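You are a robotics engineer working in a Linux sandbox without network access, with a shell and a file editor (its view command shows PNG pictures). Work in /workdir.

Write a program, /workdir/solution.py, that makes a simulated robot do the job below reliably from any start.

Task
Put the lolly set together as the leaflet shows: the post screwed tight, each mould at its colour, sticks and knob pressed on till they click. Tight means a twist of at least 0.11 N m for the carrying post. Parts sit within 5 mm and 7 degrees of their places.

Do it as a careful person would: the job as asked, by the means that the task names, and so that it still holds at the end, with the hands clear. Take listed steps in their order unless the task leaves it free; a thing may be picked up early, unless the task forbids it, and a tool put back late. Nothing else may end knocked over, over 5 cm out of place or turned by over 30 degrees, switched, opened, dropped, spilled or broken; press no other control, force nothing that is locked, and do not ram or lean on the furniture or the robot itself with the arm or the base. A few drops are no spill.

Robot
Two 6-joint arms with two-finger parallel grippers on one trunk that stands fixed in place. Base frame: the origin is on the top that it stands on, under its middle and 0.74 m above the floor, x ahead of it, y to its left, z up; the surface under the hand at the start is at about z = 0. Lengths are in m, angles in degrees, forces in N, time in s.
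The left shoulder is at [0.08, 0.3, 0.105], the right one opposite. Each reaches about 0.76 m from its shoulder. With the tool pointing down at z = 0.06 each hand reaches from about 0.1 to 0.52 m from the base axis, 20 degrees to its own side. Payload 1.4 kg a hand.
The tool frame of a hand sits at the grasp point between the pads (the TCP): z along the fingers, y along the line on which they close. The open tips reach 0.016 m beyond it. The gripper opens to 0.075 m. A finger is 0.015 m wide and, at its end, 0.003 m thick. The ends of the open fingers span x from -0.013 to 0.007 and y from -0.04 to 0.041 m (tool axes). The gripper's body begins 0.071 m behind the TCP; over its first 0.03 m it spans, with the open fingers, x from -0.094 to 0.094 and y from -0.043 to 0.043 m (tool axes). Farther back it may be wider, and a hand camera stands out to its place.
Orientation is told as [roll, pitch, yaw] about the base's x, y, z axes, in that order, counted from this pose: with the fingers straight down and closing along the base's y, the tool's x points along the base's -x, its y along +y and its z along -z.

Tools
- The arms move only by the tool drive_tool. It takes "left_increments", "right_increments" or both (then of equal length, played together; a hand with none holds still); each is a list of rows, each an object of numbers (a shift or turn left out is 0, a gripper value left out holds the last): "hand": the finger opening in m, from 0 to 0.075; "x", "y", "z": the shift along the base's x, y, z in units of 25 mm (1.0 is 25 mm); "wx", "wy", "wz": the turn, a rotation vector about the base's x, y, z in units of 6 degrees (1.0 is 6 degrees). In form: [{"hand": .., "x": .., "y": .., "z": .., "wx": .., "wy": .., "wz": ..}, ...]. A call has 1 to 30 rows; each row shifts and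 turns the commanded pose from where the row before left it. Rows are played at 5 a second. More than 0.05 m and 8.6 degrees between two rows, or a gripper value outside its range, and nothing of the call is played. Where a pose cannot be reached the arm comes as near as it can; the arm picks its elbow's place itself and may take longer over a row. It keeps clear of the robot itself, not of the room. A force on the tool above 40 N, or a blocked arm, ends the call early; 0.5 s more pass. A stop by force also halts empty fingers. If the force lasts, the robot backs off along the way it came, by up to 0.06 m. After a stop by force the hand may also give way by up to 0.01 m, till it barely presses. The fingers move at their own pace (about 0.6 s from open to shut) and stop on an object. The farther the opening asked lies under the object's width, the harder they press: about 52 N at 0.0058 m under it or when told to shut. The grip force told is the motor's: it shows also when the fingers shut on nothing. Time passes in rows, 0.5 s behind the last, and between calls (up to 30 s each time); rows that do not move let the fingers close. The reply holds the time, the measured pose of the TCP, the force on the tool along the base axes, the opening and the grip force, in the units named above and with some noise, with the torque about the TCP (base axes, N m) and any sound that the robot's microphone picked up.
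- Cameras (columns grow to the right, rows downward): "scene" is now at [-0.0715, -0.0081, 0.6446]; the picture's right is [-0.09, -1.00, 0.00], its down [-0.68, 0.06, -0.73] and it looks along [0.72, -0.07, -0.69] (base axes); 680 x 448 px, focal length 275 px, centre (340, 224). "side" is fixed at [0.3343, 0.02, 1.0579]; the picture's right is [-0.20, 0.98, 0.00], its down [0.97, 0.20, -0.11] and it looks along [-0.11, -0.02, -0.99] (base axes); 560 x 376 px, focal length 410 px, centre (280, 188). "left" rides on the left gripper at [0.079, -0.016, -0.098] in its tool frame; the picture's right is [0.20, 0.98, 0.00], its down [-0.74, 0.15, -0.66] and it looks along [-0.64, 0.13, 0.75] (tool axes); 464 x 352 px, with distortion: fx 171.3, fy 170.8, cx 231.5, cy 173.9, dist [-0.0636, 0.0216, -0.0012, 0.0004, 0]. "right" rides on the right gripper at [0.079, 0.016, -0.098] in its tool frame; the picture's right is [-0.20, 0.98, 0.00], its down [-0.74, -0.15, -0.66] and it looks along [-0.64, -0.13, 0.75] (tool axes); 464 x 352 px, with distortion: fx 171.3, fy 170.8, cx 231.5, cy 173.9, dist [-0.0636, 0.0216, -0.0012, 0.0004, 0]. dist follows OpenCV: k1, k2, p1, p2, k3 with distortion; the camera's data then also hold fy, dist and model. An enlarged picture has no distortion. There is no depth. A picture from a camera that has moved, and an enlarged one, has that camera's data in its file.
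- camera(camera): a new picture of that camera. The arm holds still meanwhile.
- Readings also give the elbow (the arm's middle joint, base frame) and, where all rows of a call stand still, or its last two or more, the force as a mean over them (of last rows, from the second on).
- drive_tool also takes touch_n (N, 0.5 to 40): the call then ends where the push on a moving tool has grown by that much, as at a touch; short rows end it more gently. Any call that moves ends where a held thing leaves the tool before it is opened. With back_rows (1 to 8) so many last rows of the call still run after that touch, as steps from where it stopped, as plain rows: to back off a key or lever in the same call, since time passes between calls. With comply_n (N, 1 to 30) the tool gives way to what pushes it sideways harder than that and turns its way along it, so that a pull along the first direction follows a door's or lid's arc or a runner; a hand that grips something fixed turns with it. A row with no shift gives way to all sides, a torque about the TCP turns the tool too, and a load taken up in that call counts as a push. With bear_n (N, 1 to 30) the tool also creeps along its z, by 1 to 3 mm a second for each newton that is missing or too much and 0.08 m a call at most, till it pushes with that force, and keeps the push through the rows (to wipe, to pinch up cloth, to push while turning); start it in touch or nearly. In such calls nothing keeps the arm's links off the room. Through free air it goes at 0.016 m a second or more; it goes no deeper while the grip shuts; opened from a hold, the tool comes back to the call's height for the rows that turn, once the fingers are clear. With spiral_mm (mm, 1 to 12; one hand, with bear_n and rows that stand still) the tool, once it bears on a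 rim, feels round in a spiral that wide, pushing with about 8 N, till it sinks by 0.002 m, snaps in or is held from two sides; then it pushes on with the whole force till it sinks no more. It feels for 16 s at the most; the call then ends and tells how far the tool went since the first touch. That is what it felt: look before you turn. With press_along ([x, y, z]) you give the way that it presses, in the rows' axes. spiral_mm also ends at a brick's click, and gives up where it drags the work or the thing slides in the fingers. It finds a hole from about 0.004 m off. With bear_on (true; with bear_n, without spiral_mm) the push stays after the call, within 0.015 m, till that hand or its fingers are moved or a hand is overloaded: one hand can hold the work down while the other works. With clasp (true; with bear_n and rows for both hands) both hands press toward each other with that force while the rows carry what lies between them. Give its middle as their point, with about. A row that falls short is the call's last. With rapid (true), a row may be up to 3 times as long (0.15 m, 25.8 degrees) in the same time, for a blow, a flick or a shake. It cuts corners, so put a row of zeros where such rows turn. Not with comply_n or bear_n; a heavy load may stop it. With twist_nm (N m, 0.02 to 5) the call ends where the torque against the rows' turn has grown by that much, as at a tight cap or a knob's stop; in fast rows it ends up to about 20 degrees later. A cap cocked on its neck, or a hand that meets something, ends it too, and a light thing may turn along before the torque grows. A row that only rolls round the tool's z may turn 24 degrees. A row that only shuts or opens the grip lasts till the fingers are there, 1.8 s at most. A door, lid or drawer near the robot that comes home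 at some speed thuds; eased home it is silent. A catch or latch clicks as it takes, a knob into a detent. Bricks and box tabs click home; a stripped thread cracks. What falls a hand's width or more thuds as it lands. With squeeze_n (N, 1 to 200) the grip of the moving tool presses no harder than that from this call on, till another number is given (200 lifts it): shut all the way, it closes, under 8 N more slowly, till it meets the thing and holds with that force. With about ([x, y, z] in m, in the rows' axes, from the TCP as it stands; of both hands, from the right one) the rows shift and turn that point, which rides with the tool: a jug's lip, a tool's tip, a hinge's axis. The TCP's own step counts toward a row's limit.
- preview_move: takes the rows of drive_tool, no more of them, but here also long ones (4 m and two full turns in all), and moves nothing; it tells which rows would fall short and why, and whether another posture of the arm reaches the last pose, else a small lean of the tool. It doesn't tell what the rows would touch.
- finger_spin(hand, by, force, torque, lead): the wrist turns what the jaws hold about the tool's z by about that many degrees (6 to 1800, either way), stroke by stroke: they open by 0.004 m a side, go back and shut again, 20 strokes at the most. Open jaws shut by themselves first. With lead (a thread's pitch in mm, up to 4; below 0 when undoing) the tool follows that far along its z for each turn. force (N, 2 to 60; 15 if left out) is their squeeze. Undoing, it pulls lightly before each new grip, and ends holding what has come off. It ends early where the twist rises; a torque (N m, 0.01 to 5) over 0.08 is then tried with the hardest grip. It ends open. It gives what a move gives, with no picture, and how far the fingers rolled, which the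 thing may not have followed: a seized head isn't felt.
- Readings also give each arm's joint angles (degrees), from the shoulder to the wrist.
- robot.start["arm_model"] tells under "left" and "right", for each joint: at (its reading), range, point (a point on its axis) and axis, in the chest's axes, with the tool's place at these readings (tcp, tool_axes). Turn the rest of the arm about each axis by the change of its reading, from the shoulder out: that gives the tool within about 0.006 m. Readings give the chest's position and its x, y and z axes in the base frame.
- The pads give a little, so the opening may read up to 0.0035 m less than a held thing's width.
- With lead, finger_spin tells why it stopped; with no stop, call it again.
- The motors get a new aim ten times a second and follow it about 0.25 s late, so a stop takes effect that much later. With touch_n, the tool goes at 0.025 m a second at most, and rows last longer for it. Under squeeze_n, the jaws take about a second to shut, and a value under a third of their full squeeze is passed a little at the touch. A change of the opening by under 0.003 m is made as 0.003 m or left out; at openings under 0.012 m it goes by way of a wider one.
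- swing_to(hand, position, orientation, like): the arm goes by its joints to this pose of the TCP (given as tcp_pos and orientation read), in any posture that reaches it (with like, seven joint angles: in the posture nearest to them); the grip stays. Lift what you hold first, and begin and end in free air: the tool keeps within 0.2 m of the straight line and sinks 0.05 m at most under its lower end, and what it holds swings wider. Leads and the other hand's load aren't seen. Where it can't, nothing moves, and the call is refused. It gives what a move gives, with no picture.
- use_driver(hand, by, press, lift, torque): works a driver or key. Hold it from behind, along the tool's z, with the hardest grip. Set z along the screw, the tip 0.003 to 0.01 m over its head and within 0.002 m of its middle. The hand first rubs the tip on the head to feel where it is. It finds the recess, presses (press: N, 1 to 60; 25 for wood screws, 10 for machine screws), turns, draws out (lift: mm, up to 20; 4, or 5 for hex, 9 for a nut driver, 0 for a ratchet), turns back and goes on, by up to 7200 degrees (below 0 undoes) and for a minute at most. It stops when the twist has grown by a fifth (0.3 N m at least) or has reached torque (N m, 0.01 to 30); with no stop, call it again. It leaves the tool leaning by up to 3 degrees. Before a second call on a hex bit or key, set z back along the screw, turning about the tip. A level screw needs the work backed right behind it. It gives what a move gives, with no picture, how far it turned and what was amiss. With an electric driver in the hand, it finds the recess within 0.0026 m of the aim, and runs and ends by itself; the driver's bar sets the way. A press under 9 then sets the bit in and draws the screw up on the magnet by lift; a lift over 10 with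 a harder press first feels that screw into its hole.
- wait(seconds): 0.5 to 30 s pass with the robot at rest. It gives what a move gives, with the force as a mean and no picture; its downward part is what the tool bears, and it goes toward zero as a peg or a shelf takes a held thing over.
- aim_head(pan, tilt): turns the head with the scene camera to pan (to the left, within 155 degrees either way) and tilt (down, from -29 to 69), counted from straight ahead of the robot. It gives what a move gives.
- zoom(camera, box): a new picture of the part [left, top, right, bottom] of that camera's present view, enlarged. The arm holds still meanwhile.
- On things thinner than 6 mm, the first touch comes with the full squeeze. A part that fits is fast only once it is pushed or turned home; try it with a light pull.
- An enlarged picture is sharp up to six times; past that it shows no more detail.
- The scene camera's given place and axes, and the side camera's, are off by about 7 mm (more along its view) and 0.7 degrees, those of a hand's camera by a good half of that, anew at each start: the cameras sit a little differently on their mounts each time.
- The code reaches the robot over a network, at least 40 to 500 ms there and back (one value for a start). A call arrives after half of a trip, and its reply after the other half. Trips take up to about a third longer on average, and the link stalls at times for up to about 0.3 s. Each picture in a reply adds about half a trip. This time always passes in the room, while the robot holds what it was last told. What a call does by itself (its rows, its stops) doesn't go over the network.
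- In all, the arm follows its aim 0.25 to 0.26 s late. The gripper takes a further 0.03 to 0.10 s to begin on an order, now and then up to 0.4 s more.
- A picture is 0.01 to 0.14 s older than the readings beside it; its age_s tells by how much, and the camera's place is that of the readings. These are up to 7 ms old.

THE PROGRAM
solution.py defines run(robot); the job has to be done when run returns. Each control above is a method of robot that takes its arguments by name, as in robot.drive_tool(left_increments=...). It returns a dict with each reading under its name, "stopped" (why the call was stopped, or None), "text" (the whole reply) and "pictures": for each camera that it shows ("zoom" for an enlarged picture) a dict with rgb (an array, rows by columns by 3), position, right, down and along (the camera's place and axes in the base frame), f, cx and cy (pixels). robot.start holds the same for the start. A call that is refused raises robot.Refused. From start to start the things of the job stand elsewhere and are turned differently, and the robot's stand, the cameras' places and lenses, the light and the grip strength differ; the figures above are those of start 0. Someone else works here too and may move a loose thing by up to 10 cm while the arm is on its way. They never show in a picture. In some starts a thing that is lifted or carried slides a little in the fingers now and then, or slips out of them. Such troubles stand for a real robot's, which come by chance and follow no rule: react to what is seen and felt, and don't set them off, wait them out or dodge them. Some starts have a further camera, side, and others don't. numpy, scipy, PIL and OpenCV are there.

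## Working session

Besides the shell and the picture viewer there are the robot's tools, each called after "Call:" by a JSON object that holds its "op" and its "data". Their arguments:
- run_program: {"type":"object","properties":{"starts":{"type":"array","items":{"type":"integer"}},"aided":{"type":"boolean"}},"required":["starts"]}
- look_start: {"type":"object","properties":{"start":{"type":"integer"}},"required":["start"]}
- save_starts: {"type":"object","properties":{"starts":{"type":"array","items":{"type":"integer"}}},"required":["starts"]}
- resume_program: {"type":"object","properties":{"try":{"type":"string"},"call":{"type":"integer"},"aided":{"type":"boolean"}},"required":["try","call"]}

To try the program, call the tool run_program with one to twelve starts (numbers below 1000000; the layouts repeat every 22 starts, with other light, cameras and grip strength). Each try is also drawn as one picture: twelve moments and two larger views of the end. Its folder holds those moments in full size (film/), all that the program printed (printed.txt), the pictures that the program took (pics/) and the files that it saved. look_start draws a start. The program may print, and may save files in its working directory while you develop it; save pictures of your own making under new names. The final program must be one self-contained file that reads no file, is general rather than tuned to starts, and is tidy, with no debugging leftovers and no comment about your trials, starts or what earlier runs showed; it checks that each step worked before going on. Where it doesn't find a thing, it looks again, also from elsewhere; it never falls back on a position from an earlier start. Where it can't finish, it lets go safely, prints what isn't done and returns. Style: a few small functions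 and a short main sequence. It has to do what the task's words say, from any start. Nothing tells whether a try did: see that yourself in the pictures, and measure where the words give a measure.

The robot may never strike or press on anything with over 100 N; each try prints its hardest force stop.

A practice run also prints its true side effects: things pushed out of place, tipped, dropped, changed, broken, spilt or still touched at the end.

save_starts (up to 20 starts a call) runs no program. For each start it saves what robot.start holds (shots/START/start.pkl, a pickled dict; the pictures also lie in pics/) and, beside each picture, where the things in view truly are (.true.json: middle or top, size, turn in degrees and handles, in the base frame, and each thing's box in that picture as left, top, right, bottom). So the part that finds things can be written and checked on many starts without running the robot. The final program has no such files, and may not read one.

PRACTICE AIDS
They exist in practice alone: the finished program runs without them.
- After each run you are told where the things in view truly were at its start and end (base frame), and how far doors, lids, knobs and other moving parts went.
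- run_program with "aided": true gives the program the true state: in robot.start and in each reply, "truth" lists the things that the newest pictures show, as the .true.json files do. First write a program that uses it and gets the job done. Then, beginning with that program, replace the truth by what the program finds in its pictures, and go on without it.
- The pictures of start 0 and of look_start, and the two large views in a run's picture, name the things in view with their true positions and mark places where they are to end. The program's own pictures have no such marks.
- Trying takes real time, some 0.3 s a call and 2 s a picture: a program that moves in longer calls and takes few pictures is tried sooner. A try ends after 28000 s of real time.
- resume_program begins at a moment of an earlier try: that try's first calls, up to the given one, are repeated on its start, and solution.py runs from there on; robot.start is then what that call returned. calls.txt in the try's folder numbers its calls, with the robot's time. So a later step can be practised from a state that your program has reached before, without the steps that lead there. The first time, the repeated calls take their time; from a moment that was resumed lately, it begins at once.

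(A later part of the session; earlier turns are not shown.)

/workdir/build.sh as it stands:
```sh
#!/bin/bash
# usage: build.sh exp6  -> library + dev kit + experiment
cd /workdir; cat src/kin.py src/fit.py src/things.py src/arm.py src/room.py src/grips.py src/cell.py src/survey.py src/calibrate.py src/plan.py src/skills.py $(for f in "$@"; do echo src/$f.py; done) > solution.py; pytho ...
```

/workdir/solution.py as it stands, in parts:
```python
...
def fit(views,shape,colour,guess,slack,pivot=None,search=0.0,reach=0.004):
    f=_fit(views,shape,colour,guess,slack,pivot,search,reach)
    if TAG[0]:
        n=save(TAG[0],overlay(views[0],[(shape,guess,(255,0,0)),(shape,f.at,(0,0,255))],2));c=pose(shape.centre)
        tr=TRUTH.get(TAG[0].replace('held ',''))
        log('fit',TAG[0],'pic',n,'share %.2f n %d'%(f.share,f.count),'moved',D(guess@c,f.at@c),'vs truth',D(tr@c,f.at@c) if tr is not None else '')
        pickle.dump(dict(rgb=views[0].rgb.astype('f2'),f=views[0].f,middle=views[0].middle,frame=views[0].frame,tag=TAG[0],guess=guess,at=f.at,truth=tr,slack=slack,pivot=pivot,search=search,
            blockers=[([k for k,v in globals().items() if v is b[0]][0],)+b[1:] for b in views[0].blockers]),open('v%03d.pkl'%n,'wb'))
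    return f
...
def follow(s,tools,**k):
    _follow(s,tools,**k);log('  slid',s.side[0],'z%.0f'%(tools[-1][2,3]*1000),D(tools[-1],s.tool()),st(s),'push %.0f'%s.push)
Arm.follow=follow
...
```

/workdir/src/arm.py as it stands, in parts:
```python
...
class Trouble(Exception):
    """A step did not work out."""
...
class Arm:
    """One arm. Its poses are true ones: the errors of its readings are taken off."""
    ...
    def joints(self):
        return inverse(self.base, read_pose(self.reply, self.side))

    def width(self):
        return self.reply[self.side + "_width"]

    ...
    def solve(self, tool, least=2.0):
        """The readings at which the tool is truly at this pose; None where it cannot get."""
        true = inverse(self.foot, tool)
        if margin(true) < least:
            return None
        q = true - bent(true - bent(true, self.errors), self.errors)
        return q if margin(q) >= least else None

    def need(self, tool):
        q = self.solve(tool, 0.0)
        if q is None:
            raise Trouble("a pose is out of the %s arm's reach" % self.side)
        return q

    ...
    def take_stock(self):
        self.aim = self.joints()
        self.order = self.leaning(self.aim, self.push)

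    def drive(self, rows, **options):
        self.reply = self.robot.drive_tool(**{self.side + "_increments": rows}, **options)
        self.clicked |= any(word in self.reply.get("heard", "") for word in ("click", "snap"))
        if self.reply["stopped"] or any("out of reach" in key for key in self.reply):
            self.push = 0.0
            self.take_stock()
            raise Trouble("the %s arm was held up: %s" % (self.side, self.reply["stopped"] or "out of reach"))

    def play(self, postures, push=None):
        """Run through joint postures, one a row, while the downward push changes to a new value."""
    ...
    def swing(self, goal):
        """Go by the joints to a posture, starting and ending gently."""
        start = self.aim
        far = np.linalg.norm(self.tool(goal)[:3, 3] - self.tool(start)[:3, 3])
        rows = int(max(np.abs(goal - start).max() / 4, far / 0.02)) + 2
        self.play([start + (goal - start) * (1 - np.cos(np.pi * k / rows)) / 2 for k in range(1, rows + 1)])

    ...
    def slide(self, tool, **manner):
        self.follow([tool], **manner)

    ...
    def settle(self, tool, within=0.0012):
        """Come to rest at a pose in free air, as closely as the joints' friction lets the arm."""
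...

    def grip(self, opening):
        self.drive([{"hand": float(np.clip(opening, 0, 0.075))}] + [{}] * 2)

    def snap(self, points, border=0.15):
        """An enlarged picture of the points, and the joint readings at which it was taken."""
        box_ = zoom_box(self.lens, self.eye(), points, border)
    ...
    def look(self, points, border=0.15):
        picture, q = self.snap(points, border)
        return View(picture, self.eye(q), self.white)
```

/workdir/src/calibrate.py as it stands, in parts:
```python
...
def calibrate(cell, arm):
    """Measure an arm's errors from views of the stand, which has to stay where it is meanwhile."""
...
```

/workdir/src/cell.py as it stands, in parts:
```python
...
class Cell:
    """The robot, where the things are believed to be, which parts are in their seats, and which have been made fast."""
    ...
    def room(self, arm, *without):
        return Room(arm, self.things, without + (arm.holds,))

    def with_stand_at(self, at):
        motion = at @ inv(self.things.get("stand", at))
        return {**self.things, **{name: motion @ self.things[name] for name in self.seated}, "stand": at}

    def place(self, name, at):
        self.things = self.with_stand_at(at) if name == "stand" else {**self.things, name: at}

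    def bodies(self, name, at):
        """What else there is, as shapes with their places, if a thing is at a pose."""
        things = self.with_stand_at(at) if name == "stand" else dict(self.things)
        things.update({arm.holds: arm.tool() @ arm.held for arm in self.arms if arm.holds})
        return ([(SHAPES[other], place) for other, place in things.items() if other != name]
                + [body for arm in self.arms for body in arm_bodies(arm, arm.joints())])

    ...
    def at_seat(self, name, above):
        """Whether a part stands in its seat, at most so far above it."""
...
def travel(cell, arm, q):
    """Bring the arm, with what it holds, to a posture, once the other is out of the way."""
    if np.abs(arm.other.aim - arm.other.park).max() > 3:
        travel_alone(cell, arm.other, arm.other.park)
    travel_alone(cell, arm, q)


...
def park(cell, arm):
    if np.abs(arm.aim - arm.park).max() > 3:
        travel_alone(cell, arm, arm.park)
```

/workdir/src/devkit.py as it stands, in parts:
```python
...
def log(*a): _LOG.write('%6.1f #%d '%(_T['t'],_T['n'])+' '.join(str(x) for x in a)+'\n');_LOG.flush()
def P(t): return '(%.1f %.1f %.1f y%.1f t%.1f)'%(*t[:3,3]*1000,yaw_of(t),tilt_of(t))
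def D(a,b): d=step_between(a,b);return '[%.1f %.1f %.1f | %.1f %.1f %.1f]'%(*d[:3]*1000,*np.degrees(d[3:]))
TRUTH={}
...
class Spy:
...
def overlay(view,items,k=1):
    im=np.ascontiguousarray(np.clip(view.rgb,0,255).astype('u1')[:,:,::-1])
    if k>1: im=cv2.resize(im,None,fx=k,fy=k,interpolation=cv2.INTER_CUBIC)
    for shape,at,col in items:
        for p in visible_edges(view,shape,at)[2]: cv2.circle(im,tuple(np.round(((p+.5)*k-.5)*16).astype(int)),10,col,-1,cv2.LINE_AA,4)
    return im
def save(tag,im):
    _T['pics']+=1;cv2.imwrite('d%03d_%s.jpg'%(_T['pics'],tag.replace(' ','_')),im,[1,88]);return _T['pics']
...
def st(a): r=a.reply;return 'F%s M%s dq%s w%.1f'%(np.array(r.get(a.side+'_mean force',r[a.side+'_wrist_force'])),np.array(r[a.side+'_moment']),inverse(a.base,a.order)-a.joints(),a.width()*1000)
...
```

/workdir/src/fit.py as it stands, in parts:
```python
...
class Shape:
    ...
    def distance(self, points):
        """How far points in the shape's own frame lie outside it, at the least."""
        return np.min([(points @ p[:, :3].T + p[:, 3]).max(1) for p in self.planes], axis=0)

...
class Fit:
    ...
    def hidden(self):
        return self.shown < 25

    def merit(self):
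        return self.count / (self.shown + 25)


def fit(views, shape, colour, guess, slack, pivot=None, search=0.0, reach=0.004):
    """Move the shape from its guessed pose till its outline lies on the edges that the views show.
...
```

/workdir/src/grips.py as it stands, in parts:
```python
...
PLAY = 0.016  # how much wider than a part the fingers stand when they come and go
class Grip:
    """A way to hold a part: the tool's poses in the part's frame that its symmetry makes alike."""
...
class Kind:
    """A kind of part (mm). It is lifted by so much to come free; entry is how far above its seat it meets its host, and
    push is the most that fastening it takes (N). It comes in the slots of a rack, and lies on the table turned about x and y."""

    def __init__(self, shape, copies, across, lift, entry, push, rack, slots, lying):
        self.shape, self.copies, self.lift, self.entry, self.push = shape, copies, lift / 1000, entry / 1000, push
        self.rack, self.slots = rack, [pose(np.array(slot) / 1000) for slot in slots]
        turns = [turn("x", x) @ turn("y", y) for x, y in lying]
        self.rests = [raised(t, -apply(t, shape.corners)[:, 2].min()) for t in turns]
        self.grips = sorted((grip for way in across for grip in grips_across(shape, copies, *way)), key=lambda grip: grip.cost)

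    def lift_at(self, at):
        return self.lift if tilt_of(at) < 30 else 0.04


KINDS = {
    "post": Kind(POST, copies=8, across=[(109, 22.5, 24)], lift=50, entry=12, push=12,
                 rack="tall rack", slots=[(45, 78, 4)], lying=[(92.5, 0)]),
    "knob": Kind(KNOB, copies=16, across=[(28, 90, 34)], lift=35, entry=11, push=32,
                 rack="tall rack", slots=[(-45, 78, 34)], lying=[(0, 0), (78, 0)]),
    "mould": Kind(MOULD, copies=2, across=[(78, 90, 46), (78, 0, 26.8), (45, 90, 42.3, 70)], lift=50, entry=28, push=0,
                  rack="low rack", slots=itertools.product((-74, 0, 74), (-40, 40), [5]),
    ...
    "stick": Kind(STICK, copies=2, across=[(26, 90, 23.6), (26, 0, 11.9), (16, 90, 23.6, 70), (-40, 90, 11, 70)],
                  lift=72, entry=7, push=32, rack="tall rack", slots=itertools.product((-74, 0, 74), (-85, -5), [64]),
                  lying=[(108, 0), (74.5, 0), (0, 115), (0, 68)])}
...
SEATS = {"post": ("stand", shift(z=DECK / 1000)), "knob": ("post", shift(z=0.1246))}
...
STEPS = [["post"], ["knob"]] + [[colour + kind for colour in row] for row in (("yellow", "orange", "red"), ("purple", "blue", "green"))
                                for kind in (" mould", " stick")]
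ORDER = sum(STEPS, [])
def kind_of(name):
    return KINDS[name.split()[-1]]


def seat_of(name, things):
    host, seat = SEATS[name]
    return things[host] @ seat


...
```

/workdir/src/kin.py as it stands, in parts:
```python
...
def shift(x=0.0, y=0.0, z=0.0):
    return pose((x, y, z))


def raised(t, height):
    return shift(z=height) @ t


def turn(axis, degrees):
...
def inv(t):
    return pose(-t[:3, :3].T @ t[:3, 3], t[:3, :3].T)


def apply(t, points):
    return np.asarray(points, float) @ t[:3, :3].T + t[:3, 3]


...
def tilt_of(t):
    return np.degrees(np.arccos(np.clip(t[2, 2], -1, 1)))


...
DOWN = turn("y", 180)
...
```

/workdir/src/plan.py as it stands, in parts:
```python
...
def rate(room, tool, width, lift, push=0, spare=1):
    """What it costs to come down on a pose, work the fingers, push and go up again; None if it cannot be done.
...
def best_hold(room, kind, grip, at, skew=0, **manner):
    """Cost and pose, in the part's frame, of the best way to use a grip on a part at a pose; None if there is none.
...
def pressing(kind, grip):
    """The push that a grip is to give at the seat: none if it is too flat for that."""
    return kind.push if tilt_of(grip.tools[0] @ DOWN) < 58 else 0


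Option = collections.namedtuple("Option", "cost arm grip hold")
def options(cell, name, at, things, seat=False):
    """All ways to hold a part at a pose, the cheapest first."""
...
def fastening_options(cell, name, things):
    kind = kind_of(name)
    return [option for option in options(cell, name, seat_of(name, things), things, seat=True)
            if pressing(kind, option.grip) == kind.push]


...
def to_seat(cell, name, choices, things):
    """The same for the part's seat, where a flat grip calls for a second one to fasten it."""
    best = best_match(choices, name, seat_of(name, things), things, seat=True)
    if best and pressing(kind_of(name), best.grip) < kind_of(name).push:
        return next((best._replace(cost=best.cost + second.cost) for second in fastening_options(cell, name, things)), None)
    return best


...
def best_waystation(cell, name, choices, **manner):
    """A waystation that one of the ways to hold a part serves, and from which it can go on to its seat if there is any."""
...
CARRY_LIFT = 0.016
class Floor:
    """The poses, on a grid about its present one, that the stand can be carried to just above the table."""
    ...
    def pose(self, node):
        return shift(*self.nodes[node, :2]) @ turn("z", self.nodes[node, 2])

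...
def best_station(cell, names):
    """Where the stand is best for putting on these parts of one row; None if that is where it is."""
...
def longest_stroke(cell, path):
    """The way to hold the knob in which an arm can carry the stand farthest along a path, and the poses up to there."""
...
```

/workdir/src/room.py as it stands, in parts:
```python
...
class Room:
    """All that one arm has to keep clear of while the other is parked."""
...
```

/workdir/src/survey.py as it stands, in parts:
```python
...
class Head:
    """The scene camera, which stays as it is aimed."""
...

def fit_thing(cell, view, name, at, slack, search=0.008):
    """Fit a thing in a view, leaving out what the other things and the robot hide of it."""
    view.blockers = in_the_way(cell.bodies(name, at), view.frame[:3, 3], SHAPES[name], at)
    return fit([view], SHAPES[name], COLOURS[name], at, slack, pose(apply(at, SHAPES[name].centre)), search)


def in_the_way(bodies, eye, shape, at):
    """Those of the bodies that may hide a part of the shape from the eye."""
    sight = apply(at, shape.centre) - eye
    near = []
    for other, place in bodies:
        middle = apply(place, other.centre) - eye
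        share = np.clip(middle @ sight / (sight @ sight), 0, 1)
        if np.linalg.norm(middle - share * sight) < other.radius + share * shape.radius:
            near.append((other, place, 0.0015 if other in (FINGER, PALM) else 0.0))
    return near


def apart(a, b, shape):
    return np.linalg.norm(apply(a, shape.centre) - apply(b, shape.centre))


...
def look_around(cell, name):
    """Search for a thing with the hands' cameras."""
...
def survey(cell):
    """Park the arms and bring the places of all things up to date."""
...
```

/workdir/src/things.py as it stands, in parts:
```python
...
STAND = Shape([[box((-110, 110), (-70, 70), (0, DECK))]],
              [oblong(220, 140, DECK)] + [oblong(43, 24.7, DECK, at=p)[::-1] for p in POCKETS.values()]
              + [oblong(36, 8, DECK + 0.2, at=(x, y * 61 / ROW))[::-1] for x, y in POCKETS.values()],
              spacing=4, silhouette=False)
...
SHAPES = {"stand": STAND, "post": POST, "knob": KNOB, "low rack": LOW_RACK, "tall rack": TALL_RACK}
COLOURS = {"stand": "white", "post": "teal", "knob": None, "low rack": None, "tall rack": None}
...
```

```bash
cd /workdir && df -h . | tail -1; for s in 1 9 16; do echo == $s; grep "slid r" runs/018_start$s/log.txt | grep "push 5" | sed 's/.*M\[\([^]]*\)\].*/\1/' | awk '{printf "%s ", $3}'; echo; done; grep -h "twist\|TRUE" runs/018_start9/log.txt | cut -c1-170 | head -40; grep -h -A12 "fit post" runs/018_start16/log.txt | tail -22 | cut -c1-200
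```

```text
/dev/vda        252G  2.0G   80G   3% /
== 1
-0.02 0.01 0.05 -0.02 0.05 0.07 0.04 0.01 0.05 0.09 0.02 0.04 0.04 0.04 0.07 -0.03 0.05 0.05 0.03 0.02 0.06 0.04 -0.03 0. 0.06 0.07 0.04 -0.03 0.08 0.05 0.04 -0.01 0.04 0.06 0.04 -0.05 0.04 0.06 0. -0.05 0. 0.08 -0.01 0.04 0.06 0.1 0.07 0.04 0.05 -0.01 0.07 0.03 0.07 0.05 0.05 0.09 0.03 0.02 0.03 0.06 0.06 0.06 0.09 0.12 0.2 0.3 0.08 0.27 0.3 0.26 0.33 0.33 
== 9
-0.01 0.06 -0.01 0.04 0.08 0.1 -0.06 0.06 0.05 0.09 0.02 0.06 0.08 0.07 0.03 0.03 0.06 0.08 -0.02 0.07 0.08 0.08 -0.03 0.03 0.07 0.05 0.02 0. 0.05 0.05 -0.01 0.01 0.06 0.1 0.03 0.07 0.06 0.08 0.03 0.04 0.05 0.06 0.06 0.06 0.05 0.06 0.07 0.03 -0.03 0.07 0.05 0.06 0.04 0.13 0.03 0.03 0.05 0.02 0.01 0.03 0.04 0.02 0.07 0.06 0.2 0.19 0.25 0.26 0.05 0.32 0.19 0.15 0.31 0.31 
== 16
-0.03 0.07 0.02 -0.06 0.01 0.02 0.06 0.03 0.06 0.06 0.05 -0.06 0.1 0.05 0.05 -0.02 0.04 0.02 0.01 0.02 0.02 0.07 0.05 0.03 0.1 0.05 0.07 -0.05 0.05 -0.04 0.02 -0.04 0.04 0.08 0.04 0.01 0.04 0.06 0.01 -0.03 0.06 0.08 0.05 0.09 0.05 0.04 0.06 0.03 0.07 0.02 0.06 0.03 0.08 0.06 0.05 0.07 0.04 0.07 0.04 0.01 0.06 0.08 0.16 0.22 0.24 0.33 
 527.4 #205   TRUE ([0.323, -0.002, 0.102], -61.0, 0) ([0.323, -0.002, 0.023], -20.0, 0)
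 545.8 #213 twist 0 91 F[2.09 0.59 1.78] M[ 0.05 -0.04  0.04] dq[ 0.05 -0.39  0.58 -0.98  0.5   0.8 ] w23.8
 548.6 #215 twist 0 89 F[1.75 0.11 1.3 ] M[-0.06  0.04  0.11] dq[ 0.27 -0.36  0.41 -0.66  0.59  0.74] w23.8
 551.5 #217 twist 0 87 F[2.53 0.91 2.02] M[-0.14  0.04  0.14] dq[ 0.46 -0.44  0.56 -0.67  0.82  0.93] w23.8
 554.3 #219 twist 0 85 F[2.41 0.64 1.12] M[ 0.02 -0.07  0.07] dq[ 0.28 -0.7   0.87 -0.87  0.81  1.06] w23.8
 557.1 #221 twist 0 83 F[2.29 0.78 1.4 ] M[ 0.02 -0.02  0.11] dq[ 0.12 -0.51  0.61 -0.57  0.67  0.75] w23.8
 557.1 #222   TRUE ([0.332, 0.0, 0.102], -71.0, 0) ([0.332, 0.0, 0.023], -29.0, 0)
 563.0 #225 twist 5 80 F[2.05 0.2  6.56] M[-0.05  0.12  0.27] dq[0.24 1.33 1.37 2.75 2.28 1.25] w23.8
 566.0 #227 twist 5 77 F[ 0.8  -0.04  6.51] M[ 0.01 -0.09  0.17] dq[0.35 1.18 1.56 2.65 2.55 1.5 ] w23.8
 569.0 #229 twist 5 75 F[ 1.06 -0.33  6.12] M[ 0.07 -0.07  0.16] dq[0.09 1.07 1.66 2.8  2.3  1.34] w23.8
 572.0 #231 twist 5 72 F[1.67 0.3  6.27] M[-0.04  0.02  0.25] dq[0.12 1.26 1.46 2.97 2.5  1.65] w23.8
 575.0 #233 twist 5 70 F[ 0.69 -0.14  5.99] M[ 0.08 -0.07  0.32] dq[0.18 1.04 1.76 2.72 2.72 2.09] w23.8
 575.0 #234   TRUE ([0.329, -0.001, 0.102], -82.0, 0) ([0.329, -0.001, 0.023], -40.0, 0)
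 581.1 #237 twist 10 66 F[ 1.29 -0.28 11.11] M[ 0.01 -0.01  0.5 ] dq[0.18 2.75 2.7  6.84 3.93 2.27] w23.8
 584.3 #239 twist 10 63 F[ 0.32 -1.19 10.83] M[ 0.05 -0.05  0.46] dq[0.02 2.79 2.8  6.65 3.72 2.35] w23.7
 587.5 #241 twist 10 60 F[ 0.85 -0.76 11.36] M[ 0.02 -0.01  0.5 ] dq[0.16 2.75 2.92 6.65 3.88 2.67] w23.7
 590.7 #243 twist 10 57 F[ 1.08  0.07 11.64] M[-0.09  0.17  0.51] dq[-0.11  2.93  2.74  7.    3.34  2.23] w23.7
 593.9 #245 twist 10 53 F[-0.27 -1.4  10.27] M[ 0.09 -0.02  0.48] dq[-0.06  2.86  2.86  6.9   3.19  2.13] w23.7
 593.9 #246   TRUE ([0.325, -0.001, 0.102], -97.0, 0) ([0.325, -0.001, 0.023], -55.0, 0)
 600.1 #249 twist 16 49 F[ 0.58 -0.34 16.42] M[-0.03  0.2   0.64] dq[-0.09  4.66  4.38 11.55  3.86  2.56] w23.7
 603.6 #251 twist 16 45 F[-0.09 -1.8  16.21] M[0.06 0.15 0.69] dq[ 0.03  4.84  4.2  11.55  4.1   2.99] w23.7
 607.1 #253 twist 16 41 F[ 0.18 -1.28 16.96] M[0.03 0.19 0.67] dq[-0.14  5.11  3.93 11.61  3.43  2.59] w23.7
 610.5 #255 twist 16 37 F[-0.8  -2.51 15.81] M[0.11 0.12 0.65] dq[-0.07  5.1   3.91 11.51  3.07  2.55] w23.7
 613.9 #257 twist 16 33 F[-1.32 -2.55 16.01] M[0.14 0.13 0.6 ] dq[-0.28  5.    3.99 11.14  2.52  2.19] w23.8
 613.9 #258   TRUE ([0.32, -0.001, 0.102], -114.0, 0) ([0.32, -0.001, 0.023], -72.0, 0)
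 620.3 #261 twist 24 28 F[-0.33 -1.74 22.26] M[0.09 0.19 0.74] dq[-0.29  6.71  5.89 16.64  2.41  2.63] w23.8
 623.9 #263 twist 24 23 F[-0.65 -0.99 22.71] M[0.03 0.29 0.73] dq[-0.52  6.64  5.82 15.82  0.94  2.83] w24.1
 627.8 #265 twist 24 18 F[-1.51 -0.31 22.07] M[-0.07  0.1   0.49] dq[-0.66  6.68  5.74 14.44 -0.33  1.65] w23.8
 631.4 #267 twist 24 13 F[-0.88 -0.17 21.56] M[-0.07  0.11  0.44] dq[-0.63  6.77  5.39 13.97 -1.26  1.69] w23.7
 635.0 #269 twist 24 8 F[ 0.04 -1.69 21.48] M[0.16 0.29 0.67] dq[-0.18  6.84  5.28 12.89 -0.79  2.6 ] w23.8
 635.0 #270   TRUE ([0.315, -0.005, 0.102], -122.0, 0) ([0.315, -0.005, 0.023], -80.0, 0)
 136.5 #60 route r 3 0.2s [ 45.   7.  86.  52.  -7. -11.]
 146.7 #65 fit held post pic 3 share 0.94 n 134 moved [0.0 -0.3 0.4 | 0.0 0.0 -0.0] vs truth [2.3 1.1 -1.4 | 0.1 0.0 -2.9]
 146.7 #66 fit stand pic 4 share 0.99 n 267 moved [0.6 0.2 0.3 | 0.0 -0.0 -0.0] vs truth [0.6 0.2 0.3 | 0.0 -0.0 -0.0]
 149.4 #67   slid r z191 [-1.1 -0.3 -1.0 | -0.1 0.2 -0.2] F[ 0.  -0.9 -0.9] M[ 0.03 -0.02  0.01] dq[-0.09  0.02 -0.14 -0.13 -0.09 -0.24] w23.8 push 0
 152.9 #68   slid r z160 [-0.5 -0.3 0.8 | 0.0 -0.1 -0.2] F[ 0.6  0.6 -1.3] M[-0.02  0.04 -0.01] dq[-0.07  0.17 -0.03 -0.06 -0.16 -0.18] w23.8 push 0
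 167.5 #73   slid r z147 [1.3 0.8 2.1 | 0.3 -0.3 -0.1] F[1.3 0.3 0.4] M[-0.05 -0.02  0.03] dq[ 0.04  0.06  0.21  0.2  -0.06 -0.07] w23.8 push 0
 170.0 #74   slid r z141 [1.0 0.8 3.4 | 0.4 -0.3 -0.1] F[-0.2 -0.3 -1. ] M[ 0.01 -0.04  0.  ] dq[ 0.06  0.1   0.47 -0.12  0.05 -0.05] w23.8 push 0
 170.0 #74 ([0.334, -0.008, 0.107], -55.0, 1) ([0.334, -0.007, 0.023], -148.0, 0)
--
 561.9 #232 fit post pic 12 share 0.93 n 144 moved [0.2 0.7 -0.1 | -0.0 -0.3 -0.6] vs truth [0.4 0.2 0.1 | 0.2 -0.2 -93.2]
 564.6 #233   slid r z221 [-0.7 -0.3 -0.6 | -0.1 0.0 0.1] F[-0.1  1.5  1.7] M[-0.02  0.01  0.01] dq[-0.06  0.14 -0.29  0.07 -0.01  0.06] w32.8 push 0
 567.4 #234   slid r z205 [-0.1 0.1 -0.6 | 0.0 0.0 0.1] F[0.5 0.  0.6] M[-0.02  0.01  0.01] dq[-0.    0.06 -0.22  0.18  0.06  0.03] w32.8 push 0
 582.5 #239   slid r z192 [0.6 0.4 2.5 | 0.3 -0.2 -0.1] F[-0.3  0.9  0.5] M[0.03 0.03 0.  ] dq[ 0.06  0.03  0.43 -0.14  0.05 -0.06] w32.8 push 0
 585.0 #240   slid r z186 [0.7 0.1 2.1 | 0.4 -0.2 -0.2] F[-0.7  0.6  1.7] M[-0.04  0.04 -0.01] dq[ 0.12  0.19  0.11  0.12  0.07 -0.18] w32.8 push 0
 587.2 #241   slid r z186 [0.2 -0.0 0.7 | 0.2 -0.1 -0.2] F[-1.3 -1.9  2.6] M[ 0.01  0.03 -0.03] dq[ 0.05  1.27  0.9   2.2  -0.22 -0.14] w32.8 push 4
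 589.5 #242   slid r z186 [0.1 -0.2 -0.0 | 0.1 0.1 -0.2] F[-0.4 -0.2  7.5] M[-0.02  0.04 -0.01] dq[ 0.06  2.29  1.91  4.12 -0.42 -0.13] w32.8 push 8
 591.7 #243   slid r z186 [-0.4 -0.8 -0.7 | 0.1 0.2 -0.3] F[-0.5  0.  11.8] M[-0.02 -0.02 -0.02] dq[ 0.09  3.52  2.63  6.2  -0.62 -0.26] w32.8 push 12
 593.9 #244   REPLY drive_tool None {'heard': 'snap'}
 593.9 #244   slid r z186 [-1.6 -1.0 -2.4 | -0.2 0.6 -0.2] F[ 1.7  1.5 14. ] M[-0.03  0.09 -0.03] dq[ 0.01  4.45  3.62  7.93 -0.78 -0.25] w32.8 push 16
 596.2 #245   slid r z186 [0.9 0.1 0.4 | 0.4 -0.1 -0.5] F[-1.1 -0.5 -1.1] M[-0.03 -0.03 -0.01] dq[ 0.1   0.14 -0.18  0.35 -0.09 -0.46] w32.8 push 0
 596.2 #245 click True
 596.2 #246   TRUE ([0.331, -0.01, 0.182], -146.0, 0) ([0.331, -0.01, 0.102], -73.0, 0) ([0.331, -0.01, 0.023], -165.0, 0)
```

```bash
cd /workdir && cp src/skills.py src/old_skills.txt && cat > src/skills.py <<'EOF'

# ---------------------------------------------------------------- handling the parts


def first_good(fits):
    """The first of the fits that is clearly good, or else the best one."""
    best = None
    for found in fits:
        best = found if best is None or found.merit() > best.merit() + 0.07 else best
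        if best.share > 0.75:
            break
    return best


def sight(cell, arm, name, slack, search=0.008):
    """Look with a hand's camera where a thing exactly is, and note that unless the thing is hidden."""
    at, shape = cell.things[name], SHAPES[name]
    view, pivot = arm.look(apply(at, shape.corners), 0.03 if name == "stand" else 0.25), pose(apply(at, shape.centre))
    found = first_good(fit_thing(cell, view, name, pivot @ turn("z", yaw) @ inv(pivot) @ at, slack, search)
                       for yaw in (0, -7, 7, -14, 14))
    if not found.hidden():
        if found.share < 0.45:
            raise Trouble("the %s is not where it was" % name)
        cell.place(name, found.at)


def sight_held(cell, arm):
    """Look how the part lies in the fingers."""
    name, tool = arm.holds, arm.tool()
    view = arm.look(apply(tool @ arm.held, SHAPES[name].corners), 0.25)
    found = first_good(fit_thing(cell, view, name, tool @ turn("y", lean) @ arm.held, (3, 0.5, 3, 0.7, 4, 0.7), search, tool)
                       for search in (0.004, 0.015) for lean in (0, -10, 10, -22, 22, -40, 40))
    if not found.hidden():
        if found.share < 0.45:
            raise Trouble("the %s has shifted in the fingers" % name)
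        arm.held = inv(tool) @ found.at


def hover(cell, arm, tool):
    travel(cell, arm, arm.need(tool))
    arm.settle(tool, 0.003)


def take(cell, name, option):
    """Come down on a part and close the fingers on it."""
    arm, grip, lift = option.arm, option.grip, kind_of(name).lift_at(cell.things[name])

    def tool(height):
        return raised(cell.things[name] @ option.hold, height)

    arm.grip(min(arm.width(), grip.width + PLAY))
    hover(cell, arm, tool(lift))
    arm.grip(grip.width + PLAY)
    sight(cell, arm, name, (5, 5, 1.5, 1.5, 1.5, 6), 0.012)
    arm.slide(tool(lift), shake=1)
    arm.slide(tool(0), shake=0.8)
    sight(cell, arm, name, (1.5, 1.5, 1, 0.5, 0.5, 2), 0.004)
    arm.settle(tool(0), 0.0015)
    arm.grip(0)
    if abs(arm.width() - grip.width + 0.001) > 0.004:
        raise Trouble("the fingers missed the %s" % name)
    arm.holds, arm.span = name, grip.width
    arm.held = inv(min(grip.tools, key=lambda hold: np.abs(hold - option.hold).sum()))


def lift_out(cell, arm):
    """Lift the part that the fingers have closed on."""
    name = arm.holds
    above = raised(arm.tool(arm.aim), kind_of(name).lift_at(cell.things[name]))
    arm.slide(above, shake=0.7, push=0)
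    arm.settle(above, 0.004)
    sight_held(cell, arm)


def let_go(cell, arm):
    """Open the fingers, rise off the part and look at it."""
    name, tool = arm.holds, arm.tool()
    cell.things[name], arm.holds = tool @ arm.held, None
    arm.play([arm.joints()] * 3, push=0)
    arm.grip(arm.span + PLAY)
    above = raised(tool, kind_of(name).lift_at(cell.things[name]))
    arm.slide(above, shake=0.5)
    arm.settle(above, 0.004)
    sight(cell, arm, name, (3, 3, 2, 3, 3, 4))


def held_option(arm):
    """The grip in which an arm holds its part, as it has turned out."""
    return Option(0, arm, Grip(inv(arm.held), kind_of(arm.holds).copies, arm.span, 0), inv(arm.held))


def turn_for(cell, arm, at, push=0):
    """Choose which way round the held part goes to a pose. False if the arm cannot bring it there."""
    best = best_hold(cell.room(arm), kind_of(arm.holds), held_option(arm).grip, at, push=push, spare=0)
    if best:
        arm.held = inv(best[1])
    return bool(best)


def lower(cell, arm, at, entry):
    """Lower the held part from straight above to a pose, taking aim before it gets to the entry. Gives how high it stays."""
    def tool(height):
        return raised(at, height) @ inv(arm.held)

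    arm.slide(tool(kind_of(arm.holds).lift_at(at)), shake=1)
    arm.slide(tool(entry + 0.007), shake=1)
    arm.settle(tool(entry + 0.007), 0.0008)
    arm.slide(tool(max(entry - 0.006, 0)), pace=0.002, shake=0.8)
    arm.slide(tool(0), pace=0.003, shake=0.8)
    arm.slide(tool(0), shake=0.7, push=2.5)
    return arm.tool()[2, 3] - tool(0)[2, 3]


def set_down(cell, arm):
    """Put the held part down at a waystation, to be taken in another grip."""
    kind = kind_of(arm.holds)
    at, _ = best_waystation(cell, arm.holds, [held_option(arm)], spare=0)
    turn_for(cell, arm, at)
    hover(cell, arm, raised(at, kind.lift_at(at)) @ inv(arm.held))
    sight_held(cell, arm)
    if tilt_of(at) < 30 and at[2, 3] > 0.002:
        rack = cell.things[kind.rack]
        sight(cell, arm, kind.rack, (3, 3, 1, 0.2, 0.2, 1.5), 0.005)
        at = cell.things[kind.rack] @ inv(rack) @ at
    if lower(cell, arm, at, kind.entry) > 0.008:
        raise Trouble("the %s does not come down where it should" % arm.holds)
    let_go(cell, arm)


def press_home(arm):
    """Push straight down, harder and harder, till the held part clicks."""
    tool = arm.tool()
    for push in range(4, kind_of(arm.holds).push + 1, 4):
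        if not arm.clicked:
            arm.slide(tool, shake=0.6, push=push)
    arm.slide(arm.tool(), shake=0.5, push=0)
    return arm.clicked


def insert(cell, arm):
    """Bring the held part over its seat, aim by eye, lower it in and, if the grip allows, press it home."""
    name, kind = arm.holds, kind_of(arm.holds)
    host = SEATS[name][0]
    hover(cell, arm, raised(seat_of(name, cell.things), kind.lift) @ inv(arm.held))
    sight_held(cell, arm)
    sight(cell, arm, host, (4, 4, 1, 0.2, 0.2, 2) if host == "stand" else (1.5, 1.5, 0.5, 1, 1, 2))
    arm.clicked = False
    if lower(cell, arm, seat_of(name, cell.things), kind.entry) > kind.loose:
        raise Trouble("the %s does not go into its seat" % name)
    fast = not kind.push or (name != "post" and pressing(kind, held_option(arm).grip) and press_home(arm)) or arm.clicked
    cell.seated.append(name)
    cell.fast |= {name} if fast else set()
    let_go(cell, arm)
    if not cell.at_seat(name, kind.loose):
        raise Trouble("the %s has not stayed in its seat" % name)


def stroke_range(cell, arm, turned):
    """From and to which angles the hand can turn about the post; they lie a whole number of its flats apart."""
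    def reach(sign):
        angles = itertools.takewhile(lambda a: rate(cell.room(arm), turned(a), arm.span, 0, KINDS["post"].push) is not None,
                                     range(15 * sign, 76 * sign, 15 * sign))
        return ([0] + list(angles))[-1]

    high, low = reach(1), reach(-1)
    length = min((high - low) // 45 * 45, 90)
    if not length:
        raise Trouble("there is no room to turn the post")
    end = 15 * ((high + low - length) // 30)
    return end + length, end


def screw_tight(cell, arm):
    """Turn the post clockwise, stroke by stroke, till the twist is well above what is asked."""
    axis, tool, angle, twists = pose(cell.things["post"][:3, 3]), arm.tool(arm.aim), 0, [0]

    def turned(degrees):
        return axis @ turn("z", degrees) @ inv(axis) @ tool

    start, end = stroke_range(cell, arm, turned)
    for _ in range(1800 // (start - end)):
        arm.slide(turned(angle), shake=0.6, push=KINDS["post"].push)
        while angle > end:
            angle = max(end, angle - (15 if twists[-1] < 0.14 else 4))
            arm.follow([turned(angle + 2), turned(angle)], pace=0.007)
            twists.append(arm.reply[arm.side + "_moment"][2])
            if min(twists[-2:]) > 0.28 or min(twists[-6:]) > 0.2:
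                return True
        arm.play([arm.aim] * 3, push=0)
        tool = raised(tool, min(0, arm.tool()[2, 3] - tool[2, 3]) / 2)
        arm.grip(arm.span + PLAY)
        arm.follow([turned(a) for a in range(end + 15, start + 1, 15)], pace=0.012)
        angle = start
        arm.settle(turned(angle), 0.002)
        arm.grip(0)
        if abs(arm.width() - arm.span) > 0.004:
            raise Trouble("the fingers missed the post")
    return False


def fasten(cell, name):
    """Take hold of a part that stands loose in its seat, and screw or press it home."""
    option = next(iter(fastening_options(cell, name, cell.things)), None)
    if option is None:
        raise Trouble("no hand can get at the %s to fasten it" % name)
    arm = option.arm
    take(cell, name, option)
    arm.clicked = False
    fast = screw_tight(cell, arm) if name == "post" else press_home(arm)
    cell.fast |= {name} if fast else set()
    let_go(cell, arm)
    sight(cell, arm, "stand", (6, 6, 1, 0.2, 0.2, 6), 0.015)


def carry_stand(cell, goal):
    """Carry the stand by its knob to a pose, just above the table, in as many strokes as it takes."""
    for _ in range(6):
        path = Floor(cell).path(goal)
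        if len(path) < 3:
            return
        option, poses = longest_stroke(cell, path)
        arm = option.arm
        take(cell, "knob", option)
        handle = inv(poses[0]) @ arm.tool(arm.aim)
        arm.slide(raised(poses[0] @ handle, CARRY_LIFT), pace=0.002, shake=0.6, push=-2.5)
        arm.follow([raised(at @ handle, CARRY_LIFT) for at in poses[1:]], pace=0.008, shake=0.5)
        arm.slide(poses[-1] @ handle, pace=0.003, shake=0.5, push=0)
        cell.place("stand", poses[-1])
        let_go(cell, arm)
        sight(cell, arm, "stand", (6, 6, 1, 0.2, 0.2, 5), 0.015)
EOF
cat > src/main.py <<'EOF'

# ---------------------------------------------------------------- the job


def rise(cell):
    """Bring the hands up from their start and out of the scene camera's view."""
    for arm in cell.arms:
        arm.slide(pose(arm.tool()[:3, 3] + (-0.02, 0, 0.08)) @ turn("y", -25) @ DOWN, pace=0.012)
        arm.swing(arm.need(shift(0.3, arm.base[1, 3], 0.28) @ turn("y", -35) @ DOWN))
        arm.swing(arm.park)


def free_hand(cell, arm):
    """After a mishap: keep a loose part that is still well held, let go of anything else, and rise clear."""
    if np.abs(arm.aim - arm.park).max() <= 3 and not arm.holds:
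        return
    arm.play([arm.joints()] * 3, push=0)
    if arm.holds in cell.seated or abs(arm.width() - arm.span) > 0.005:
        arm.holds = None
    if not arm.holds:
        arm.grip(max(arm.width(), arm.span) + PLAY * (arm.reply[arm.side + "_grasp_force"] > 3))
    tool = arm.tool()
    for height in (0.075, 0.05, 0.025):
        if all(arm.solve(raised(tool, height * k), 0) is not None for k in (0.5, 1)):
            return arm.slide(raised(tool, height), shake=0.5)


def get_bearings(cell):
    """Find all things anew, measure the arms if that is still to do, and see which parts are in their seats."""
    for arm in cell.arms:
        free_hand(cell, arm)
    survey(cell)
    for arm in cell.arms:
        if not arm.calibrated:
            calibrate(cell, arm)
    for name in ORDER:
        if name not in cell.things and not cell.holder(name):
            cell.things[name] = look_around(cell, name)
    cell.seated = [name for name in ORDER if not cell.holder(name) and cell.at_seat(name, kind_of(name).loose)]
    cell.fast = {name for name in cell.seated if name in cell.fast or not kind_of(name).push}


def fetch(cell, name):
    """Bring the stand to where this step's parts go on best, and pick the part up."""
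    step = next(step for step in STEPS if name in step)
    goal = best_station(cell, [other for other in step if other not in cell.seated]) if "knob" in cell.fast else None
    if goal is not None:
        carry_stand(cell, goal)
    choices = options(cell, name, cell.things[name], cell.things)
    option = to_seat(cell, name, choices, cell.things) or best_waystation(cell, name, choices)[1]
    take(cell, name, option)
    lift_out(cell, option.arm)


def deliver(cell, arm):
    name, kind = arm.holds, kind_of(arm.holds)
    if not still_there(cell, cell.head.look(apply(cell.things["stand"], STAND.corners)), "stand"):
        raise Trouble("the stand has moved")
    if turn_for(cell, arm, seat_of(name, cell.things), pressing(kind, held_option(arm).grip)):
        insert(cell, arm)
    else:
        set_down(cell, arm)


def put_on(cell, name):
    """Get a part fast in its seat, from wherever it is."""
    for _ in range(9):
        if name in cell.fast:
            return
        holder = next((arm for arm in cell.arms if arm.holds), None)
        if holder:
            deliver(cell, holder) if holder.holds == name else set_down(cell, holder)
        elif name in cell.seated:
            fasten(cell, name)
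        else:
            fetch(cell, name)
    raise Trouble("the %s does not get home" % name)


def assemble(cell):
    """Work through the leaflet, looking at everything anew at the start, after each mishap and at the end."""
    for _ in range(20):
        try:
            get_bearings(cell)
            if cell.fast == set(ORDER):
                return
            for name in ORDER:
                put_on(cell, name)
        except Trouble as trouble:
            print("Looking again, because", trouble)


def stand_down(cell):
    """Put down what is still held and bring the hands clear."""
    for arm in cell.arms:
        try:
            free_hand(cell, arm)
            if arm.holds:
                set_down(cell, arm)
            park(cell, arm)
        except Trouble as trouble:
            print("The %s arm stays where it is, because %s" % (arm.side, trouble))


def run(robot):
    cell = Cell(robot)
    rise(cell)
    cell.head = Head(robot)
    assemble(cell)
    stand_down(cell)
    missing = [name for name in ORDER if name not in cell.fast]
    print("Not done: " + ", ".join(missing) if missing else "The lolly set is put together.")
EOF
python - <<'EOF'
import re
def sub(f,a,b):
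    s=open(f).read();assert a in s,(f,a);open(f,'w').write(s.replace(a,b))
sub('src/survey.py','''def fit_thing(cell, view, name, at, slack, search=0.008):
    """Fit a thing in a view, leaving out what the other things and the robot hide of it."""
    view.blockers = in_the_way(cell.bodies(name, at), view.frame[:3, 3], SHAPES[name], at)
    return fit([view], SHAPES[name], COLOURS[name], at, slack, pose(apply(at, SHAPES[name].centre)), search)
''','''def fit_thing(cell, view, name, at, slack, search=0.008, pivot=None):
    """Fit a thing in a view, leaving out what the other things and the robot hide of it."""
    view.blockers = in_the_way(cell.bodies(name, at), view.frame[:3, 3], SHAPES[name], at)
    pivot = pose(apply(at, SHAPES[name].centre)) if pivot is None else pivot
    return fit([view], SHAPES[name], COLOURS[name], at, slack, pivot, search)
''')
sub('src/survey.py','''        if np.linalg.norm(middle - share * sight) < other.radius + share * shape.radius:
''','''        if (np.linalg.norm(middle - share * sight) < other.radius + share * shape.radius
                and other.distance(apply(inv(place), [eye]))[0] > 0.01):
''')
sub('src/cell.py','''    def with_stand_at(self, at):''','''    def holder(self, name):
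        return next((arm for arm in self.arms if arm.holds == name), None)

    def with_stand_at(self, at):''')
sub('src/grips.py','''entry is how far above its seat it meets its host, and
    push is the most that fastening it takes (N). It comes in the slots of a rack, and lies on the table turned about x and y."""

    def __init__(self, shape, copies, across, lift, entry, push, rack, slots, lying):
        self.shape, self.copies, self.lift, self.entry, self.push = shape, copies, lift / 1000, entry / 1000, push
''','''entry is how far above its seat it meets its host, loose
    how high it may stand once it is in, and push the most that fastening it takes (N). It comes in the slots of a rack, and
    lies on the table turned about x and y."""

    def __init__(self, shape, copies, across, lift, entry, loose, push, rack, slots, lying):
        self.shape, self.copies, self.push = shape, copies, push
        self.lift, self.entry, self.loose = lift / 1000, entry / 1000, loose / 1000
''')
sub('src/grips.py','entry=12, push=12','entry=12, loose=9, push=9')
sub('src/grips.py','entry=11, push=32','entry=11, loose=8, push=32')
sub('src/grips.py','entry=28, push=0','entry=28, loose=6, push=0')
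sub('src/grips.py','entry=7, push=32','entry=7, loose=9, push=32')
sub('src/arm.py','''        self.reply = self.robot.drive_tool(**{self.side + "_increments": rows}, **options)
''','''        try:
            self.reply = self.robot.drive_tool(**{self.side + "_increments": rows}, **options)
        except self.robot.Refused as refusal:
            self.push = 0.0
            self.take_stock()
            raise Trouble("the %s arm refused a move: %s" % (self.side, refusal))
''')
sub('src/arm.py','''    def grip(self, opening):
        self.drive([{"hand": float(np.clip(opening, 0, 0.075))}] + [{}] * 2)
''','''    def grip(self, opening):
        opening = float(np.clip(opening, 0, 0.075))
        if abs(opening - self.width()) > 0.003:
            self.drive([{"hand": opening}] + [{}] * 2)
''')
EOF
cat > src/expkit.py <<'EOF'
import traceback
_fit_thing=fit_thing;LAST=[]
def fit_thing(cell,view,name,at,slack,search=0.008,pivot=None):
    f=_fit_thing(cell,view,name,at,slack,search,pivot);LAST.append((view,name,at,slack,search,pivot,f,list(view.blockers)));return f
def report(tag,rec,keep=False):
    view,name,at,slack,search,pivot,f,bl=rec;view.blockers=bl;shape=SHAPES[name];c=pose(shape.centre);tr=TRUTH.get(name)
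    n=save(tag+' '+name,overlay(view,[(shape,at,(255,0,0)),(shape,f.at,(0,0,255))],2 if view.size[0]<500 else 1))
    log('fit',tag,name,'pic',n,'share %.2f n %d/%d'%(f.share,f.count,f.shown),'moved',D(at@c,f.at@c),'vs truth',D(tr@c,f.at@c) if tr is not None else '')
    if keep or f.share<.7: pickle.dump(dict(rgb=view.rgb.astype('f2'),f=view.f,middle=view.middle,frame=view.frame,tag=name,guess=at,at=f.at,truth=tr,slack=slack,pivot=pivot,search=search,
        blockers=[([k for k,v in globals().items() if v is b[0]][0],)+b[1:] for b in bl]),open('v%03d.pkl'%n,'wb'))
_first_good=first_good
def first_good(fits):
    LAST.clear();f=_first_good(fits);report('hand%d'%len(LAST),next(r for r in LAST if r[6] is f));return f
_still=still_there
def still_there(cell,view,name):
    ok=_still(cell,view,name);f=LAST[-1][6]
    if not ok or f.share<.65: report('still=%s'%ok,LAST[-1])
    return ok
_locate=locate
def locate(cell,camera,wide,name):
    LAST.clear();t=time.time();at=_locate(cell,camera,wide,name)
    if at is None:
        log('LOCATE failed',name,len(LAST),P(TRUTH[name]) if name in TRUTH else '');save('lost '+name,overlay(wide,[]))
        if LAST: report('lost',max(LAST,key=lambda r:r[6].merit()),True)
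    else: report('locate %.1fs'%(time.time()-t),next(r for r in LAST if r[6].at is at))
    return at
def show(x):
    if isinstance(x,Option): return '%s tilt%.0f w%.0f cost%.1f'%(x.arm.side,tilt_of(x.hold@DOWN),x.grip.width*1000,x.cost)
    if isinstance(x,Arm): return x.side+':'+str(x.holds)
    if isinstance(x,np.ndarray) and x.shape==(4,4): return P(x)
    if isinstance(x,(Cell,dict)): return ''
    if isinstance(x,(list,tuple)): return '['+' '.join(show(v) for v in x[:3])+']'
    if isinstance(x,float): return '%.4f'%x
    return str(x)[:40]
def traced(fn):
    def g(*a,**k):
        log('>',fn.__name__.upper(),*[show(x) for x in a]);t=time.time()
        try: r=fn(*a,**k)
        except Trouble as e:
            if not hasattr(e,'seen'): e.seen=1;log('TROUBLE in',fn.__name__,e)
            raise
        if r is not None: log('<',fn.__name__,show(r),'%.1fs'%(time.time()-t))
        return r
    return g
for _n in 'take let_go lower set_down press_home insert screw_tight stroke_range fasten carry_stand free_hand get_bearings fetch deliver best_station best_waystation look_around calibrate longest_stroke'.split(): globals()[_n]=traced(globals()[_n])
_follow=Arm.follow
def follow(s,tools,**k):
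    _follow(s,tools,**k);log('  slid',s.side[0],'z%.0f'%(tools[-1][2,3]*1000),D(tools[-1],s.tool()),st(s),'push %.0f'%s.push)
Arm.follow=follow
_route=Room.route
def route(s,*a):
    t=time.time();w=_route(s,*a);log('  route',s.arm.side[0],len(w),'%.1fs'%(time.time()-t),w[-1].round());return w
Room.route=route
_gb=get_bearings;LIMIT=[6]
def get_bearings(cell):
    LIMIT[0]-=1
    if LIMIT[0]<0: raise KeyboardInterrupt
    _gb(cell);log('seated',len(cell.seated),'fast',len(cell.fast),'errors',*[a.errors for a in cell.arms if LIMIT[0]==5])
_run=run
def run(robot):
    t=time.time()
    try: _run(Spy(robot))
    except KeyboardInterrupt: print('too many troubles')
    except Exception: log(traceback.format_exc());print('CRASH',traceback.format_exc()[-300:])
    log('END real %.0fs'%(time.time()-t))
EOF
./build.sh main devkit expkit && echo ok
```

```text
ok
```

```bash
cd /workdir && wc -l solution.py src/skills.py src/main.py src/expkit.py && python -m py_compile solution.py && echo compiled; ls runs | tail -3
```

```text
  1827 solution.py
   230 src/skills.py
   112 src/main.py
    65 src/expkit.py
  2234 total
compiled
018_start1
018_start16
018_start9
```

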